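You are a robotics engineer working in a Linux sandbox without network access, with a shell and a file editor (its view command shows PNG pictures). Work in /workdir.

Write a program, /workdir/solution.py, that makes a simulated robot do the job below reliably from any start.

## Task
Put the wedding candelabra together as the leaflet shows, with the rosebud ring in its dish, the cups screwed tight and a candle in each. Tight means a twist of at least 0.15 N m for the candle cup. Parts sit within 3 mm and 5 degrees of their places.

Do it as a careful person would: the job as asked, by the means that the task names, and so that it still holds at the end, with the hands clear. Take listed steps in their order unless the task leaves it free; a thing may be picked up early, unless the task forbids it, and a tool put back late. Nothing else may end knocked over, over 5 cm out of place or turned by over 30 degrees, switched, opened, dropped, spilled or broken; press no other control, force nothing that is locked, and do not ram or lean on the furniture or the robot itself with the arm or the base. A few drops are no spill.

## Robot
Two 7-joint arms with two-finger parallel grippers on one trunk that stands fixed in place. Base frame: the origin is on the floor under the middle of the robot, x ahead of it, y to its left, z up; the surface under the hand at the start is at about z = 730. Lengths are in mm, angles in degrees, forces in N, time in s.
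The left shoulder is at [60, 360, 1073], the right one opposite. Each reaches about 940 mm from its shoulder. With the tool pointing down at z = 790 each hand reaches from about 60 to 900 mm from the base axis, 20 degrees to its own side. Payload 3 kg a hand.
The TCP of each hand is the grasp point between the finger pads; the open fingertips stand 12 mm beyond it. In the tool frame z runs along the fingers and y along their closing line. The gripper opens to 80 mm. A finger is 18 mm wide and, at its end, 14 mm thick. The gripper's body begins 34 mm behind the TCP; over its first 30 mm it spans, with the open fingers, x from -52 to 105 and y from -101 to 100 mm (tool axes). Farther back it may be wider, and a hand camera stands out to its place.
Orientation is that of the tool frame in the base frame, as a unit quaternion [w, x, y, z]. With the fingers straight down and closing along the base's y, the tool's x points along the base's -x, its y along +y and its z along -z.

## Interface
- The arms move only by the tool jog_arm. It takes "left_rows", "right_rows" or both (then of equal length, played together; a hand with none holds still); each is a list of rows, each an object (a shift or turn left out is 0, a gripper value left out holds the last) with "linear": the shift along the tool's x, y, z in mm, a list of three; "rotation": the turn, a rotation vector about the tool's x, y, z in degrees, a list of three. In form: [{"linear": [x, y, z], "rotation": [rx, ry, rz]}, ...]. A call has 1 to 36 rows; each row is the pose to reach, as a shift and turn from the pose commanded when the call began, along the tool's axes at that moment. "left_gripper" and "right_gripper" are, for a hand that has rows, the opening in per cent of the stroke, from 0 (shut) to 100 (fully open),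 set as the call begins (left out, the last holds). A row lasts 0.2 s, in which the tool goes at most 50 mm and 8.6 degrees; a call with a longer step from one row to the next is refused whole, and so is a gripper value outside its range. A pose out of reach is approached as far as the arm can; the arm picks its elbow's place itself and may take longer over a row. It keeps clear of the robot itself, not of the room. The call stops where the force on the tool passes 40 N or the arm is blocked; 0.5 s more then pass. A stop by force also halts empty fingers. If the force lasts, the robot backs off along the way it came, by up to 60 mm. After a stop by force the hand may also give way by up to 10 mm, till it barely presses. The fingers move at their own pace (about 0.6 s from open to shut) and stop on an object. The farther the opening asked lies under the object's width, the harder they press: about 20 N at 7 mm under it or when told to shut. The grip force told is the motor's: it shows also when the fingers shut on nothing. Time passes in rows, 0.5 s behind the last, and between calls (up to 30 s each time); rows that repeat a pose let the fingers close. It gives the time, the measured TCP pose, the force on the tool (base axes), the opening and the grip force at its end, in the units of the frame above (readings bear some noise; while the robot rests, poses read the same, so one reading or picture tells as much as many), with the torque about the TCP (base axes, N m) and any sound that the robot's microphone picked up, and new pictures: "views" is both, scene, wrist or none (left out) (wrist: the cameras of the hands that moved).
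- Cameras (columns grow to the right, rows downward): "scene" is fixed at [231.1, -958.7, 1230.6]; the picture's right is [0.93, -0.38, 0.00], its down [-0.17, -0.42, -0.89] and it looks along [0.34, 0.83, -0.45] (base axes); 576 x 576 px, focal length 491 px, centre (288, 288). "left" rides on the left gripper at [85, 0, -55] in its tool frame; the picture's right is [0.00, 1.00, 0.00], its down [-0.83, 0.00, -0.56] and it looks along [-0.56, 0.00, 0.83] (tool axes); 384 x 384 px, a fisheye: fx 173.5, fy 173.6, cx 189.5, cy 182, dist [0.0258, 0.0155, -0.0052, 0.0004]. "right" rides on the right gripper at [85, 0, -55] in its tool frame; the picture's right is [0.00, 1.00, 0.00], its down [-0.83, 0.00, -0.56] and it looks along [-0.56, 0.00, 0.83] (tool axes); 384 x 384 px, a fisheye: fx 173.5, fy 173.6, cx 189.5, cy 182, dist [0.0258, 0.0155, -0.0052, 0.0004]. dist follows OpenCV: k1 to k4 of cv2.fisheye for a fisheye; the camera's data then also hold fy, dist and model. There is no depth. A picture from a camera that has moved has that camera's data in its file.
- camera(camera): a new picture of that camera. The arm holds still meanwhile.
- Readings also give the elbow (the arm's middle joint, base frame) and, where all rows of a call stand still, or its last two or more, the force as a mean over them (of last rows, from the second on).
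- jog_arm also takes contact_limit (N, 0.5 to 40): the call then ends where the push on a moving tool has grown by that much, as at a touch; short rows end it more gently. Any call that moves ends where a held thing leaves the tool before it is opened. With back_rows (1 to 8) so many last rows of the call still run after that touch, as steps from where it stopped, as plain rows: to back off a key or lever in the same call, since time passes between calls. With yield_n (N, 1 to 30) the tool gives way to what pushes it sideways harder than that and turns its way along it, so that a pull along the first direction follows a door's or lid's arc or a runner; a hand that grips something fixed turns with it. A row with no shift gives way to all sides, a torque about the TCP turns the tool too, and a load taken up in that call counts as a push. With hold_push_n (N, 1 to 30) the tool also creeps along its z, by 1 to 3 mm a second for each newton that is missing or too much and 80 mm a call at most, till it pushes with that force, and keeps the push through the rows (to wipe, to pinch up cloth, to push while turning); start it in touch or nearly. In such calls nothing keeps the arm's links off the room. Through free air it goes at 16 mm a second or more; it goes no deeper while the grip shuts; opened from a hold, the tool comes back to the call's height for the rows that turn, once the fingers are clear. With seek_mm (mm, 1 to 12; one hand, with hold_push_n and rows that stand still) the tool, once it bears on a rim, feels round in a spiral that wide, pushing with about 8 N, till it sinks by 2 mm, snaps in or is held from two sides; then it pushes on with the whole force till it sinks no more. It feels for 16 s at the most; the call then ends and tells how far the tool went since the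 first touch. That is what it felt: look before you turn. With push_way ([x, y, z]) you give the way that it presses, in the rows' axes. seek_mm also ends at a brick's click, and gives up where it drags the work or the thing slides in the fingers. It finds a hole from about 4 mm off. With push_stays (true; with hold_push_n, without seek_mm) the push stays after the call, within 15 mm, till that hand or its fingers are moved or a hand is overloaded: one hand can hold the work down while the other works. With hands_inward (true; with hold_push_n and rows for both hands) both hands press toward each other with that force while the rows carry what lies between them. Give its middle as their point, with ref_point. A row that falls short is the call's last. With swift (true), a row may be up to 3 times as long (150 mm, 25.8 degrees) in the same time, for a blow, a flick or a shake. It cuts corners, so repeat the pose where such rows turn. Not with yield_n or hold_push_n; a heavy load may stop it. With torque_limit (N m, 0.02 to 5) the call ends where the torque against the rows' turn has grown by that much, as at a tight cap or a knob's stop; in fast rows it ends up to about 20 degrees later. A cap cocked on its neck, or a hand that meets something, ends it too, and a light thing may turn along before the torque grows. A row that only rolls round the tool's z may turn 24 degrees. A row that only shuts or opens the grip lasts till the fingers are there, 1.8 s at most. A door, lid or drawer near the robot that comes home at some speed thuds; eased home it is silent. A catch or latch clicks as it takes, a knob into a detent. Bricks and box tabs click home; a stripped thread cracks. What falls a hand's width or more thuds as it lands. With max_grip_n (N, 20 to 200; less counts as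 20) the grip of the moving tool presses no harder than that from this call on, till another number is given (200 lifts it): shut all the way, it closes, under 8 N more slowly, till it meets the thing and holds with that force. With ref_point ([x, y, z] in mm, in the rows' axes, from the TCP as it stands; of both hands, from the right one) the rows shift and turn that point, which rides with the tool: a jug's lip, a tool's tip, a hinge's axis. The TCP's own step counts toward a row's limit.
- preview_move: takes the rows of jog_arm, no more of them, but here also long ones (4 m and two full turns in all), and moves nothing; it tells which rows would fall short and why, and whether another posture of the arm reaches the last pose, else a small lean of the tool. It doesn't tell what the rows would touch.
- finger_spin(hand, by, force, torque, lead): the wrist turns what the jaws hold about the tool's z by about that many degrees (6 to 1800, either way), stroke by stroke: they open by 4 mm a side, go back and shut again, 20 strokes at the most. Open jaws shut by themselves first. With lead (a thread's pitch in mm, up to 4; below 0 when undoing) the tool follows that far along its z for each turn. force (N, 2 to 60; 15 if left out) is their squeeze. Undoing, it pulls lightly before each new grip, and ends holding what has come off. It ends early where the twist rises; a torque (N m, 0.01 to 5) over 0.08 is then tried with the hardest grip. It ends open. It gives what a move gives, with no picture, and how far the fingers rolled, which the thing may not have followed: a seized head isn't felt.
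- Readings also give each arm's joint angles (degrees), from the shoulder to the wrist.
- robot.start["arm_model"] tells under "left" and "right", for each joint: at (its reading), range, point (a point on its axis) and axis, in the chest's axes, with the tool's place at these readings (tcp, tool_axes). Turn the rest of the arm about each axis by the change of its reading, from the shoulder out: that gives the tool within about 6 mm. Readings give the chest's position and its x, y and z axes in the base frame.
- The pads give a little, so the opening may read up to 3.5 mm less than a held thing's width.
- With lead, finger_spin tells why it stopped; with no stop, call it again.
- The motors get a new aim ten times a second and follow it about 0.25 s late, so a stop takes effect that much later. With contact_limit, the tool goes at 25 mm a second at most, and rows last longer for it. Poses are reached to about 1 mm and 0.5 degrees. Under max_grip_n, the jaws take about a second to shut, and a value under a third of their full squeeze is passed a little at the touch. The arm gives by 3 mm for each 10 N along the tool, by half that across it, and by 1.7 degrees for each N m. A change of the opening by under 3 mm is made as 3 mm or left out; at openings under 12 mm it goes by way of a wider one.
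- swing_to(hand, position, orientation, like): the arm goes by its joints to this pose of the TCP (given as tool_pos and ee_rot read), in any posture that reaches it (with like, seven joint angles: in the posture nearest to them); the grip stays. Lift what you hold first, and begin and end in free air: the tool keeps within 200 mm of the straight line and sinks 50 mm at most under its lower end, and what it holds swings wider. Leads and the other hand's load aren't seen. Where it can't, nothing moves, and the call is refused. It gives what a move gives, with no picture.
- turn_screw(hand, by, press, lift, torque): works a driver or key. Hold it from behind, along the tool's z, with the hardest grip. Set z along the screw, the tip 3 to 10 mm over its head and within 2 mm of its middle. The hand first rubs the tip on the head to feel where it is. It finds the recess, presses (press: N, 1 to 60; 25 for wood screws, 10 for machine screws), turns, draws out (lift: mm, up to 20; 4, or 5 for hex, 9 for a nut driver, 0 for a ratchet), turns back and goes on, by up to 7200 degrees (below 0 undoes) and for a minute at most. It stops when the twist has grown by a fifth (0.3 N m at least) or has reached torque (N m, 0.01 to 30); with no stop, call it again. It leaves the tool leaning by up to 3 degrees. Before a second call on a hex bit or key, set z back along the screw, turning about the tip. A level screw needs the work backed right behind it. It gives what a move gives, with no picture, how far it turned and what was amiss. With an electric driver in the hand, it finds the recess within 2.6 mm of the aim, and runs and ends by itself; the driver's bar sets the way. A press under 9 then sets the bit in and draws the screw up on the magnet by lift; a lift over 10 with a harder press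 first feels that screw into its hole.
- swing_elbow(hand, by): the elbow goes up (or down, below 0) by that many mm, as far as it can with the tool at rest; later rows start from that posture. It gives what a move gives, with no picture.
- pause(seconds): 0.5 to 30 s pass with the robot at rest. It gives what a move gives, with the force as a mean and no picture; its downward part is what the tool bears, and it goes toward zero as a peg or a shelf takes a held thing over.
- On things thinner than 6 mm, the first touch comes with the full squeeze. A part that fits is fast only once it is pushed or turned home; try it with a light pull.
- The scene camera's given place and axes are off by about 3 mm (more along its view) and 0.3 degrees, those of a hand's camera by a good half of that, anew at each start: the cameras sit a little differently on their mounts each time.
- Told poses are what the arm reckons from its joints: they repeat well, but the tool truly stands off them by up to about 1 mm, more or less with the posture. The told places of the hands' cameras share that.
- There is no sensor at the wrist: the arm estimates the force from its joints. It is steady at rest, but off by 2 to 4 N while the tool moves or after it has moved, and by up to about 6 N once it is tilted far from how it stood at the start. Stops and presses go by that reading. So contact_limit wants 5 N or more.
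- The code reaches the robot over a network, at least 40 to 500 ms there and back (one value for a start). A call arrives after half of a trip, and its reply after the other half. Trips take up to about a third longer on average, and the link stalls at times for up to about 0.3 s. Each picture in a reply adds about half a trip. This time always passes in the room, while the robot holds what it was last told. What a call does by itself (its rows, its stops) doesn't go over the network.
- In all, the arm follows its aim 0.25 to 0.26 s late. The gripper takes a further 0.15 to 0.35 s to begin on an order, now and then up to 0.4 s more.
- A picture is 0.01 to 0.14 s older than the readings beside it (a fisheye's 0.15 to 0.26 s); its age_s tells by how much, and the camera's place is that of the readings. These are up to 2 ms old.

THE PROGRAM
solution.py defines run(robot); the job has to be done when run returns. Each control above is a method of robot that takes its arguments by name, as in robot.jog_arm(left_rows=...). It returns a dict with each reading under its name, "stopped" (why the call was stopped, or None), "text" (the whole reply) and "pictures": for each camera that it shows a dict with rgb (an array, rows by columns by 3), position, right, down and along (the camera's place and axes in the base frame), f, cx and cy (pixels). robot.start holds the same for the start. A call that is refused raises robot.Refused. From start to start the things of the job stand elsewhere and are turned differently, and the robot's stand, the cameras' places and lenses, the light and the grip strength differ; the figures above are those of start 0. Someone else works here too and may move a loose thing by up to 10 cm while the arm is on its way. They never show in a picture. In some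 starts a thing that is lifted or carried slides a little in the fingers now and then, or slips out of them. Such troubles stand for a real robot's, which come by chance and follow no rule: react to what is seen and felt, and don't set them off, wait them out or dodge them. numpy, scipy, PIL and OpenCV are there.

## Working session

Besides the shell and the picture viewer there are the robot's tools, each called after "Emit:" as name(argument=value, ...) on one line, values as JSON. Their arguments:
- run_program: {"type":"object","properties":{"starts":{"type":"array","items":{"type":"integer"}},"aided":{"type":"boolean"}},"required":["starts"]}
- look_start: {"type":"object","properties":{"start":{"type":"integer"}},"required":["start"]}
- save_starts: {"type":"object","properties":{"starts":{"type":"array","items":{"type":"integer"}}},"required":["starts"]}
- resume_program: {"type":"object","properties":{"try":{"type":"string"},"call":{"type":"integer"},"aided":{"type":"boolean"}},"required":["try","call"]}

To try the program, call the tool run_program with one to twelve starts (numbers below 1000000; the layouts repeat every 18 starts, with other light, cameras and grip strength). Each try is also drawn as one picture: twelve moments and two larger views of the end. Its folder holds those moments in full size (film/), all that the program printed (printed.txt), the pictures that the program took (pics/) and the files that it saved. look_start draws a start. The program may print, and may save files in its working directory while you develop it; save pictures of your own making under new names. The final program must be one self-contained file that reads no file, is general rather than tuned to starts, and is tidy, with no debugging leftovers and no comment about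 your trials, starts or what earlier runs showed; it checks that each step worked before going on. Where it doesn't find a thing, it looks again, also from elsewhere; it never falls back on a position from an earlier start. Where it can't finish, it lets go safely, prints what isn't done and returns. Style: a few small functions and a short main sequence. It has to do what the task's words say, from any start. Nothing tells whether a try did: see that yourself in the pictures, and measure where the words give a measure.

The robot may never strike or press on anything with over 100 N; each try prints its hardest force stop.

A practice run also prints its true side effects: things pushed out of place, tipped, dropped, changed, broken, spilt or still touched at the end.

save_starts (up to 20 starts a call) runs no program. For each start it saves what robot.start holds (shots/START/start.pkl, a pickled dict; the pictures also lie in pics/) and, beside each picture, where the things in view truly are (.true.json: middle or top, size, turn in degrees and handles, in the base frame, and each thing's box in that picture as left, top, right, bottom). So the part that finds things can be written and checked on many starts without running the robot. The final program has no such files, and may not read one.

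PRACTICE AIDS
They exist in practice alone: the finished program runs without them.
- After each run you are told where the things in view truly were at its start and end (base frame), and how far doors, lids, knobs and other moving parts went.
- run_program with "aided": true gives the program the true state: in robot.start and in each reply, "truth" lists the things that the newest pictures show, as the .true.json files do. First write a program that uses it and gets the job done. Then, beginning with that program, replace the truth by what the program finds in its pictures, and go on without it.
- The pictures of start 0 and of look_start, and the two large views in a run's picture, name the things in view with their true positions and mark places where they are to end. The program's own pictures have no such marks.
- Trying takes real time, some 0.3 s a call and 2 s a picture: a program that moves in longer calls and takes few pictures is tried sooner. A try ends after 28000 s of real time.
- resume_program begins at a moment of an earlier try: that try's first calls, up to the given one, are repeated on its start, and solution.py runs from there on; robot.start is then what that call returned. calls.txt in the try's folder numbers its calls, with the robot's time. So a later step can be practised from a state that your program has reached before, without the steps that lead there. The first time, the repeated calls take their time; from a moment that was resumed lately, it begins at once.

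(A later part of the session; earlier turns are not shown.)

Emit:
run_program(starts=[136,137,138,139,140,141])

```text
start 136: the program ran to its end; ended at 1123 s after 552 calls; force stops 0; side effects: none; picture: runs/037_start136/film.png
truly, at the start (base frame, mm): candelabra foot middle [730.0, -21.0, 789.0], turned -178.0 degrees; flower dish middle [726.0, 142.0, 738.0], turned -53.0 degrees; rosebud ring middle [830.0, 318.0, 742.0], turned 175.0 degrees; column sleeve middle [669.0, 307.0, 757.0], turned -18.0 degrees; candelabra arm bar middle [756.0, -425.0, 745.0], turned -177.0 degrees; drip pan middle [518.0, 37.0, 736.0], turned -7.0 degrees; taper candle middle [780.0, -161.0, 793.0], turned -70.0 degrees; drip pan middle [662.0, -200.0, 736.0], turned 35.0 degrees; taper candle middle [802.0, -222.0, 793.0], turned -70.0 degrees; drip pan middle [489.0, -91.0, 736.0], turned -12.0 degrees; taper candle middle [824.0, -283.0, 793.0], turned -70.0 degrees; candle cup middle [590.0, 103.0, 744.0], turned -107.0 degrees; candle cup middle [664.0, -303.0, 744.0], turned 26.0 degrees; candle cup middle [853.0, -16.0, 744.0], turned -14.0 degrees; yellow potted plant middle [660.0, 424.0, 766.0], turned -90.0 degrees; canopy pole middle [755.0, 440.0, 813.0], turned -90.0 degrees
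truly, at the end (base frame, mm): candelabra foot middle [481.0, 272.0, 789.0], turned -150.0 degrees; flower dish middle [481.0, 272.0, 770.0], turned 36.0 degrees; rosebud ring middle [481.0, 272.0, 777.0], turned -81.0 degrees; column sleeve middle [481.0, 272.0, 792.0], turned -31.0 degrees; candelabra arm bar middle [481.0, 272.0, 834.0], turned -60.0 degrees; drip pan middle [519.0, 205.0, 847.0], turned 17.0 degrees; taper candle middle [480.0, 272.0, 913.0], turned -31.0 degrees; drip pan middle [481.0, 272.0, 847.0], turned 115.0 degrees; taper candle middle [519.0, 204.0, 913.0], turned -46.0 degrees; drip pan middle [442.0, 339.0, 847.0], turned 28.0 degrees; taper candle middle [442.0, 340.0, 913.0], turned -30.0 degrees; candle cup middle [481.0, 272.0, 861.0], turned 2.0 degrees; candle cup middle [519.0, 204.0, 861.0], turned -71.0 degrees; candle cup middle [442.0, 340.0, 861.0], turned 49.0 degrees; tealight holder middle [520.0, -650.0, 741.0], turned -90.0 degrees; purple potted plant middle [660.0, 580.0, 766.0], turned -90.0 degrees
The candelabra is put together.

start 137: the program ran to its end; ended at 1214 s after 646 calls; force stops 0; side effects: none; picture: runs/037_start137/film.png
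truly, at the start (base frame, mm): candelabra foot middle [527.0, -103.0, 789.0], turned 179.0 degrees; flower dish middle [584.0, 126.0, 738.0], turned 109.0 degrees; rosebud ring middle [714.0, 125.0, 742.0], turned 1.0 degrees; column sleeve middle [660.0, 316.0, 757.0], turned 77.0 degrees; candelabra arm bar middle [706.0, -499.0, 745.0], turned -10.0 degrees; drip pan middle [466.0, 85.0, 736.0], turned -174.0 degrees; taper candle middle [692.0, -215.0, 793.0], turned -82.0 degrees; drip pan middle [746.0, -102.0, 736.0], turned -98.0 degrees; taper candle middle [701.0, -280.0, 793.0], turned -82.0 degrees; drip pan middle [373.0, -314.0, 736.0], turned 19.0 degrees; taper candle middle [711.0, -344.0, 793.0], turned -82.0 degrees; candle cup middle [652.0, -63.0, 744.0], turned 17.0 degrees; candle cup middle [570.0, -268.0, 744.0], turned 123.0 degrees; candle cup middle [680.0, 3.0, 744.0], turned 74.0 degrees; candle rack middle [701.0, -280.0, 747.0], turned -82.0 degrees; canopy pole middle [655.0, 390.0, 813.0], turned -90.0 degrees
truly, at the end (base frame, mm): candelabra foot middle [410.0, -105.0, 789.0], turned 164.0 degrees; flower dish middle [410.0, -106.0, 770.0], turned -177.0 degrees; rosebud ring middle [410.0, -106.0, 777.0], turned 14.0 degrees; column sleeve middle [410.0, -106.0, 792.0], turned 46.0 degrees; candelabra arm bar middle [410.0, -105.0, 834.0], turned 74.0 degrees; drip pan middle [410.0, -106.0, 847.0], turned 171.0 degrees; taper candle middle [388.0, -180.0, 913.0], turned -106.0 degrees; drip pan middle [432.0, -31.0, 847.0], turned -63.0 degrees; taper candle middle [410.0, -105.0, 913.0], turned -107.0 degrees; drip pan middle [388.0, -181.0, 847.0], turned 27.0 degrees; taper candle middle [432.0, -30.0, 913.0],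 turned -61.0 degrees; candle cup middle [388.0, -180.0, 861.0], turned -34.0 degrees; candle cup middle [432.0, -30.0, 861.0], turned 86.0 degrees; candle cup middle [410.0, -105.0, 861.0], turned -43.0 degrees; tealight holder middle [420.0, -700.0, 741.0], turned -90.0 degrees; purple potted plant middle [560.0, 530.0, 766.0], turned -90.0 degrees
Setback: the bar isn't where it was.
The candelabra is put together.

start 138: the program ran to its end; ended at 1172 s after 557 calls; force stops 0; side effects: none; picture: runs/037_start138/film.png
truly, at the start (base frame, mm): candelabra foot middle [661.0, -25.0, 789.0], turned 88.0 degrees; flower dish middle [490.0, 218.0, 738.0], turned -89.0 degrees; rosebud ring middle [630.0, 273.0, 742.0], turned -30.0 degrees; column sleeve middle [565.0, 92.0, 757.0], turned -54.0 degrees; candelabra arm bar middle [723.0, -392.0, 745.0], turned 5.0 degrees; drip pan middle [641.0, 138.0, 736.0], turned -21.0 degrees; taper candle middle [802.0, -130.0, 793.0], turned -91.0 degrees; drip pan middle [530.0, -19.0, 736.0], turned -180.0 degrees; taper candle middle [802.0, -195.0, 793.0], turned -91.0 degrees; drip pan middle [476.0, -277.0, 736.0], turned 46.0 degrees; taper candle middle [801.0, -260.0, 793.0], turned -91.0 degrees; candle cup middle [567.0, -173.0, 744.0], turned -107.0 degrees; candle cup middle [692.0, -123.0, 744.0], turned 177.0 degrees; candle cup middle [722.0, -242.0, 744.0], turned 7.0 degrees; candle rack middle [802.0, -195.0, 747.0], turned -91.0 degrees; yellow potted plant middle [610.0, 424.0, 766.0], turned -90.0 degrees
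truly, at the end (base frame, mm): candelabra foot middle [418.0, 85.0, 789.0], turned 110.0 degrees; flower dish middle [418.0, 85.0, 770.0], turned -179.0 degrees; rosebud ring middle [419.0, 86.0, 777.0], turned 19.0 degrees; column sleeve middle [418.0, 85.0, 792.0], turned -22.0 degrees; candelabra arm bar middle [418.0, 84.0, 834.0], turned 21.0 degrees; drip pan middle [345.0, 57.0, 847.0], turned -38.0 degrees; taper candle middle [491.0, 112.0, 913.0], turned -70.0 degrees; drip pan middle [418.0, 85.0, 847.0], turned 125.0 degrees; taper candle middle [344.0, 57.0, 913.0], turned -85.0 degrees; drip pan middle [491.0, 112.0, 847.0], turned 133.0 degrees; taper candle middle [418.0, 85.0, 913.0], turned -39.0 degrees; candle cup middle [418.0, 85.0, 861.0], turned -59.0 degrees; candle cup middle [491.0, 112.0, 861.0], turned -55.0 degrees; candle cup middle [345.0, 57.0, 861.0], turned 175.0 degrees; tealight holder middle [470.0, -650.0, 741.0], turned -90.0 degrees; purple potted plant middle [610.0, 580.0, 766.0], turned -90.0 degrees
The candelabra is put together.

start 139: the program ran to its end; ended at 1205 s after 641 calls; force stops 0; side effects: none; picture: runs/037_start139/film.png
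truly, at the start (base frame, mm): candelabra foot middle [560.0, -3.0, 789.0], turned 54.0 degrees; flower dish middle [640.0, 173.0, 738.0], turned 102.0 degrees; rosebud ring middle [786.0, 230.0, 742.0], turned -151.0 degrees; column sleeve middle [600.0, 294.0, 757.0], turned 41.0 degrees; candelabra arm bar middle [714.0, -384.0, 745.0], turned -178.0 degrees; drip pan middle [767.0, 114.0, 736.0], turned 137.0 degrees; taper candle middle [815.0, -122.0, 793.0], turned -87.0 degrees; drip pan middle [409.0, -147.0, 736.0], turned -63.0 degrees; taper candle middle [818.0, -187.0, 793.0], turned -87.0 degrees; drip pan middle [700.0, -121.0, 736.0], turned -130.0 degrees; taper candle middle [821.0, -252.0, 793.0], turned -87.0 degrees; candle cup middle [725.0, 15.0, 744.0], turned -97.0 degrees; candle cup middle [402.0, -16.0, 744.0], turned -125.0 degrees; candle cup middle [597.0, -300.0, 744.0], turned -167.0 degrees; yellow potted plant middle [610.0, 424.0, 766.0], turned -90.0 degrees; canopy pole middle [705.0, 440.0, 813.0], turned -90.0 degrees
truly, at the end (base frame, mm): candelabra foot middle [455.0, 168.0, 789.0], turned 87.0 degrees; flower dish middle [456.0, 168.0, 770.0], turned -83.0 degrees; rosebud ring middle [456.0, 168.0, 777.0], turned -49.0 degrees; column sleeve middle [455.0, 168.0, 792.0], turned 12.0 degrees; candelabra arm bar middle [455.0, 168.0, 834.0], turned 177.0 degrees; drip pan middle [533.0, 164.0, 847.0], turned 179.0 degrees; taper candle middle [533.0, 164.0, 913.0], turned -33.0 degrees; drip pan middle [378.0, 171.0, 847.0], turned 0.0 degrees; taper candle middle [377.0, 171.0, 913.0], turned -17.0 degrees; drip pan middle [455.0, 167.0, 847.0], turned -3.0 degrees; taper candle middle [454.0, 168.0, 913.0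], turned -63.0 degrees; candle cup middle [455.0, 168.0, 861.0], turned -122.0 degrees; candle cup middle [377.0, 172.0, 861.0], turned 74.0 degrees; candle cup middle [533.0, 164.0, 861.0], turned -84.0 degrees; tealight holder middle [470.0, -650.0, 741.0], turned -90.0 degrees; pink potted plant middle [610.0, 502.0, 766.0], turned -90.0 degrees
Setback: the foot didn't come up: stopped in row 6 (right hand): the held thing left the tool; the commanded pose is now the measured one.
Setback: the foot isn't where it was.
The candelabra is put together.

start 140: the program ran to its end; ended at 1290 s after 619 calls; force stops 0; side effects: none; picture: runs/037_start140/film.png
truly, at the start (base frame, mm): candelabra foot middle [826.0, 78.0, 789.0], turned -171.0 degrees; flower dish middle [665.0, 98.0, 738.0], turned 16.0 degrees; rosebud ring middle [731.0, 334.0, 742.0], turned -11.0 degrees; column sleeve middle [601.0, 377.0, 757.0], turned -147.0 degrees; candelabra arm bar middle [580.0, -218.0, 745.0], turned 0.0 degrees; drip pan middle [622.0, 252.0, 736.0], turned -112.0 degrees; taper candle middle [766.0, -83.0, 793.0], turned -83.0 degrees; drip pan middle [493.0, -69.0, 736.0], turned 98.0 degrees; taper candle middle [773.0, -147.0, 793.0], turned -83.0 degrees; drip pan middle [592.0, -283.0, 736.0], turned -148.0 degrees; taper candle middle [781.0, -212.0, 793.0], turned -83.0 degrees; candle cup middle [669.0, -281.0, 744.0], turned -83.0 degrees; candle cup middle [560.0, 133.0, 744.0], turned -43.0 degrees; candle cup middle [528.0, 67.0, 744.0], turned -146.0 degrees; candle rack middle [773.0, -147.0, 747.0], turned -83.0 degrees; yellow potted plant middle [660.0, 474.0, 766.0], turned -90.0 degrees
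truly, at the end (base frame, mm): candelabra foot middle [405.0, 32.0, 789.0], turned -49.0 degrees; flower dish middle [405.0, 32.0, 770.0], turned 0.0 degrees; rosebud ring middle [404.0, 33.0, 777.0], turned 28.0 degrees; column sleeve middle [405.0, 32.0, 792.0], turned 177.0 degrees; candelabra arm bar middle [405.0, 32.0, 834.0], turned -50.0 degrees; drip pan middle [455.0, -28.0, 847.0], turned -103.0 degrees; taper candle middle [354.0, 92.0, 913.0], turned -20.0 degrees; drip pan middle [355.0, 91.0, 847.0], turned 111.0 degrees; taper candle middle [455.0, -28.0, 913.0], turned -50.0 degrees; drip pan middle [405.0, 32.0, 847.0], turned -72.0 degrees; taper candle middle [405.0, 32.0, 913.0], turned -35.0 degrees; candle cup middle [355.0, 92.0, 861.0], turned 162.0 degrees; candle cup middle [405.0, 32.0, 861.0], turned 16.0 degrees; candle cup middle [455.0, -28.0, 861.0], turned -144.0 degrees; tealight holder middle [520.0, -600.0, 741.0], turned -90.0 degrees; walnut block middle [635.0, -642.0, 745.0], turned -90.0 degrees
The candelabra is put together.

start 141: the program ran to its end; ended at 1249 s after 625 calls; force stops 0; side effects: none; picture: runs/037_start141/film.png
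truly, at the start (base frame, mm): candelabra foot middle [670.0, 2.0, 789.0], turned -1.0 degrees; flower dish middle [522.0, 236.0, 738.0], turned -138.0 degrees; rosebud ring middle [682.0, 220.0, 742.0], turned 49.0 degrees; column sleeve middle [789.0, 332.0, 757.0], turned -74.0 degrees; candelabra arm bar middle [720.0, -424.0, 745.0], turned 83.0 degrees; drip pan middle [812.0, 99.0, 736.0], turned -57.0 degrees; taper candle middle [764.0, -118.0, 793.0], turned -121.0 degrees; drip pan middle [591.0, -341.0, 736.0], turned -67.0 degrees; taper candle middle [731.0, -174.0, 793.0], turned -121.0 degrees; drip pan middle [882.0, -340.0, 736.0], turned 135.0 degrees; taper candle middle [698.0, -230.0, 793.0], turned -121.0 degrees; candle cup middle [500.0, -173.0, 744.0], turned 132.0 degrees; candle cup middle [445.0, 0.0, 744.0], turned -91.0 degrees; candle cup middle [805.0, -349.0, 744.0], turned 35.0 degrees; canopy pole middle [705.0, 440.0, 813.0], turned -90.0 degrees; candle rack middle [731.0, -174.0, 747.0], turned -121.0 degrees
truly, at the end (base frame, mm): candelabra foot middle [618.0, 59.0, 789.0], turned 16.0 degrees; flower dish middle [618.0, 58.0, 770.0], turned -122.0 degrees; rosebud ring middle [617.0, 58.0, 777.0], turned 12.0 degrees; column sleeve middle [618.0, 58.0, 792.0], turned -87.0 degrees; candelabra arm bar middle [618.0, 58.0, 834.0], turned 105.0 degrees; drip pan middle [598.0, 134.0, 847.0], turned -117.0 degrees; taper candle middle [598.0, 134.0, 913.0], turned -105.0 degrees; drip pan middle [618.0, 58.0, 847.0], turned -36.0 degrees; taper candle middle [638.0, -17.0, 913.0], turned -106.0 degrees; drip pan middle [637.0, -17.0, 847.0], turned 87.0 degrees; taper candle middle [618.0, 59.0, 913.0], turned -106.0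 degrees; candle cup middle [618.0, 59.0, 861.0], turned -68.0 degrees; candle cup middle [638.0, -17.0, 861.0], turned -94.0 degrees; candle cup middle [599.0, 134.0, 861.0], turned 130.0 degrees; tealight holder middle [470.0, -650.0, 741.0], turned -90.0 degrees; purple potted plant middle [610.0, 580.0, 766.0], turned -90.0 degrees
Setback: the sleeve isn't where it was.
Setback: the sleeve isn't where it was.
The candelabra is put together.
```

View /workdir/runs/037_start141/film.png

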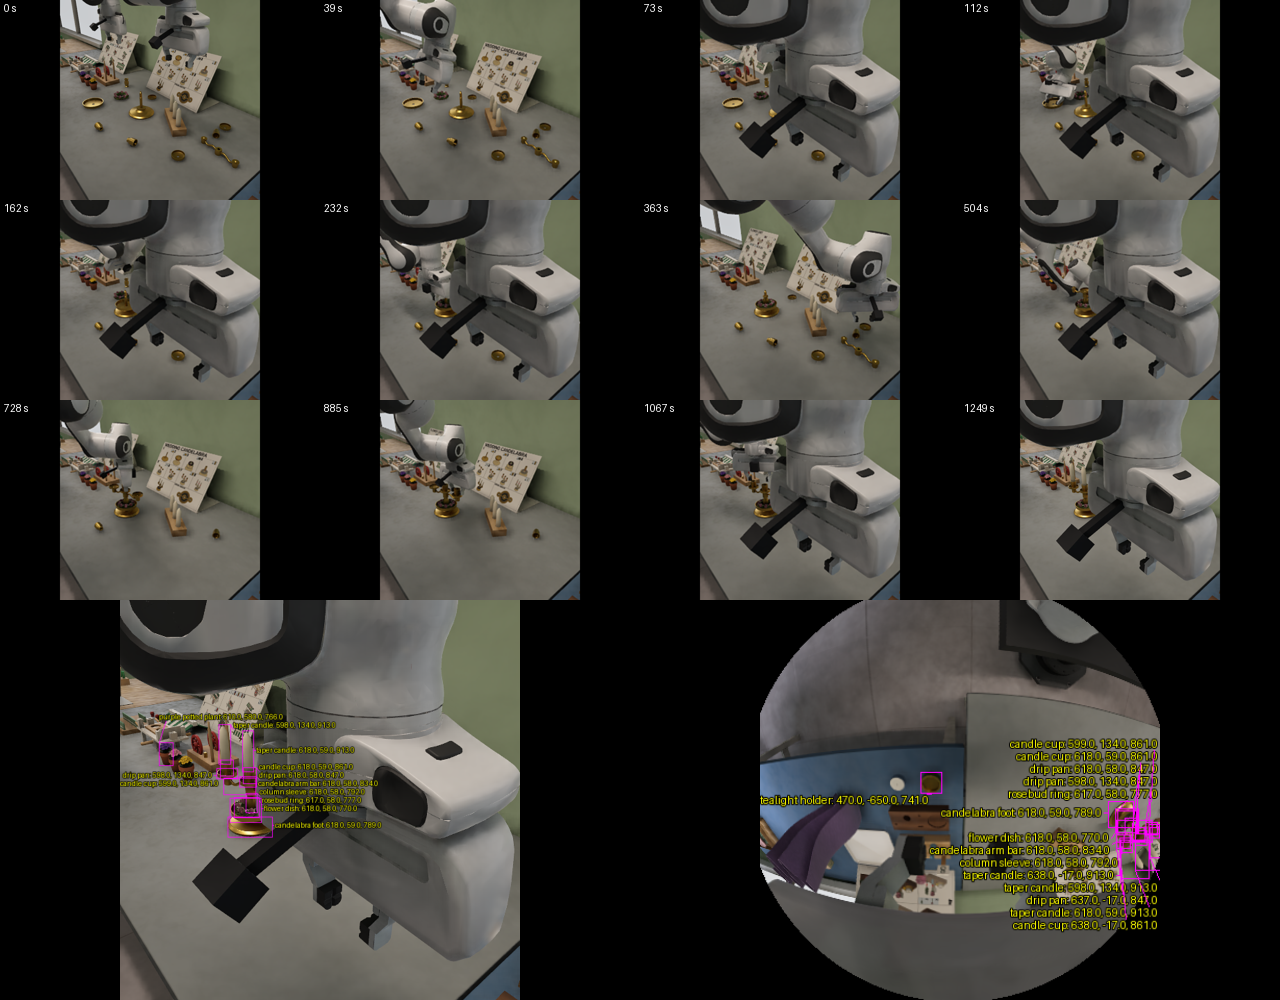

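```bash
cd /workdir; cmp solution.py runs/037_start141/solution.py && echo same; grep -c "left the tool" runs/036_start*/printed.txt runs/037_start*/printed.txt; cat runs/036_start*/printed.txt runs/037_start*/printed.txt | grep -c "left the tool"
```

```text
same
runs/036_start124/printed.txt:0
runs/036_start125/printed.txt:1
runs/036_start126/printed.txt:0
runs/036_start127/printed.txt:2
runs/036_start128/printed.txt:2
runs/036_start129/printed.txt:0
runs/036_start130/printed.txt:0
runs/036_start131/printed.txt:1
runs/036_start132/printed.txt:0
runs/036_start133/printed.txt:3
runs/036_start134/printed.txt:4
runs/036_start135/printed.txt:0
runs/037_start136/printed.txt:0
runs/037_start137/printed.txt:0
runs/037_start138/printed.txt:0
runs/037_start139/printed.txt:1
runs/037_start140/printed.txt:0
runs/037_start141/printed.txt:0
14
```

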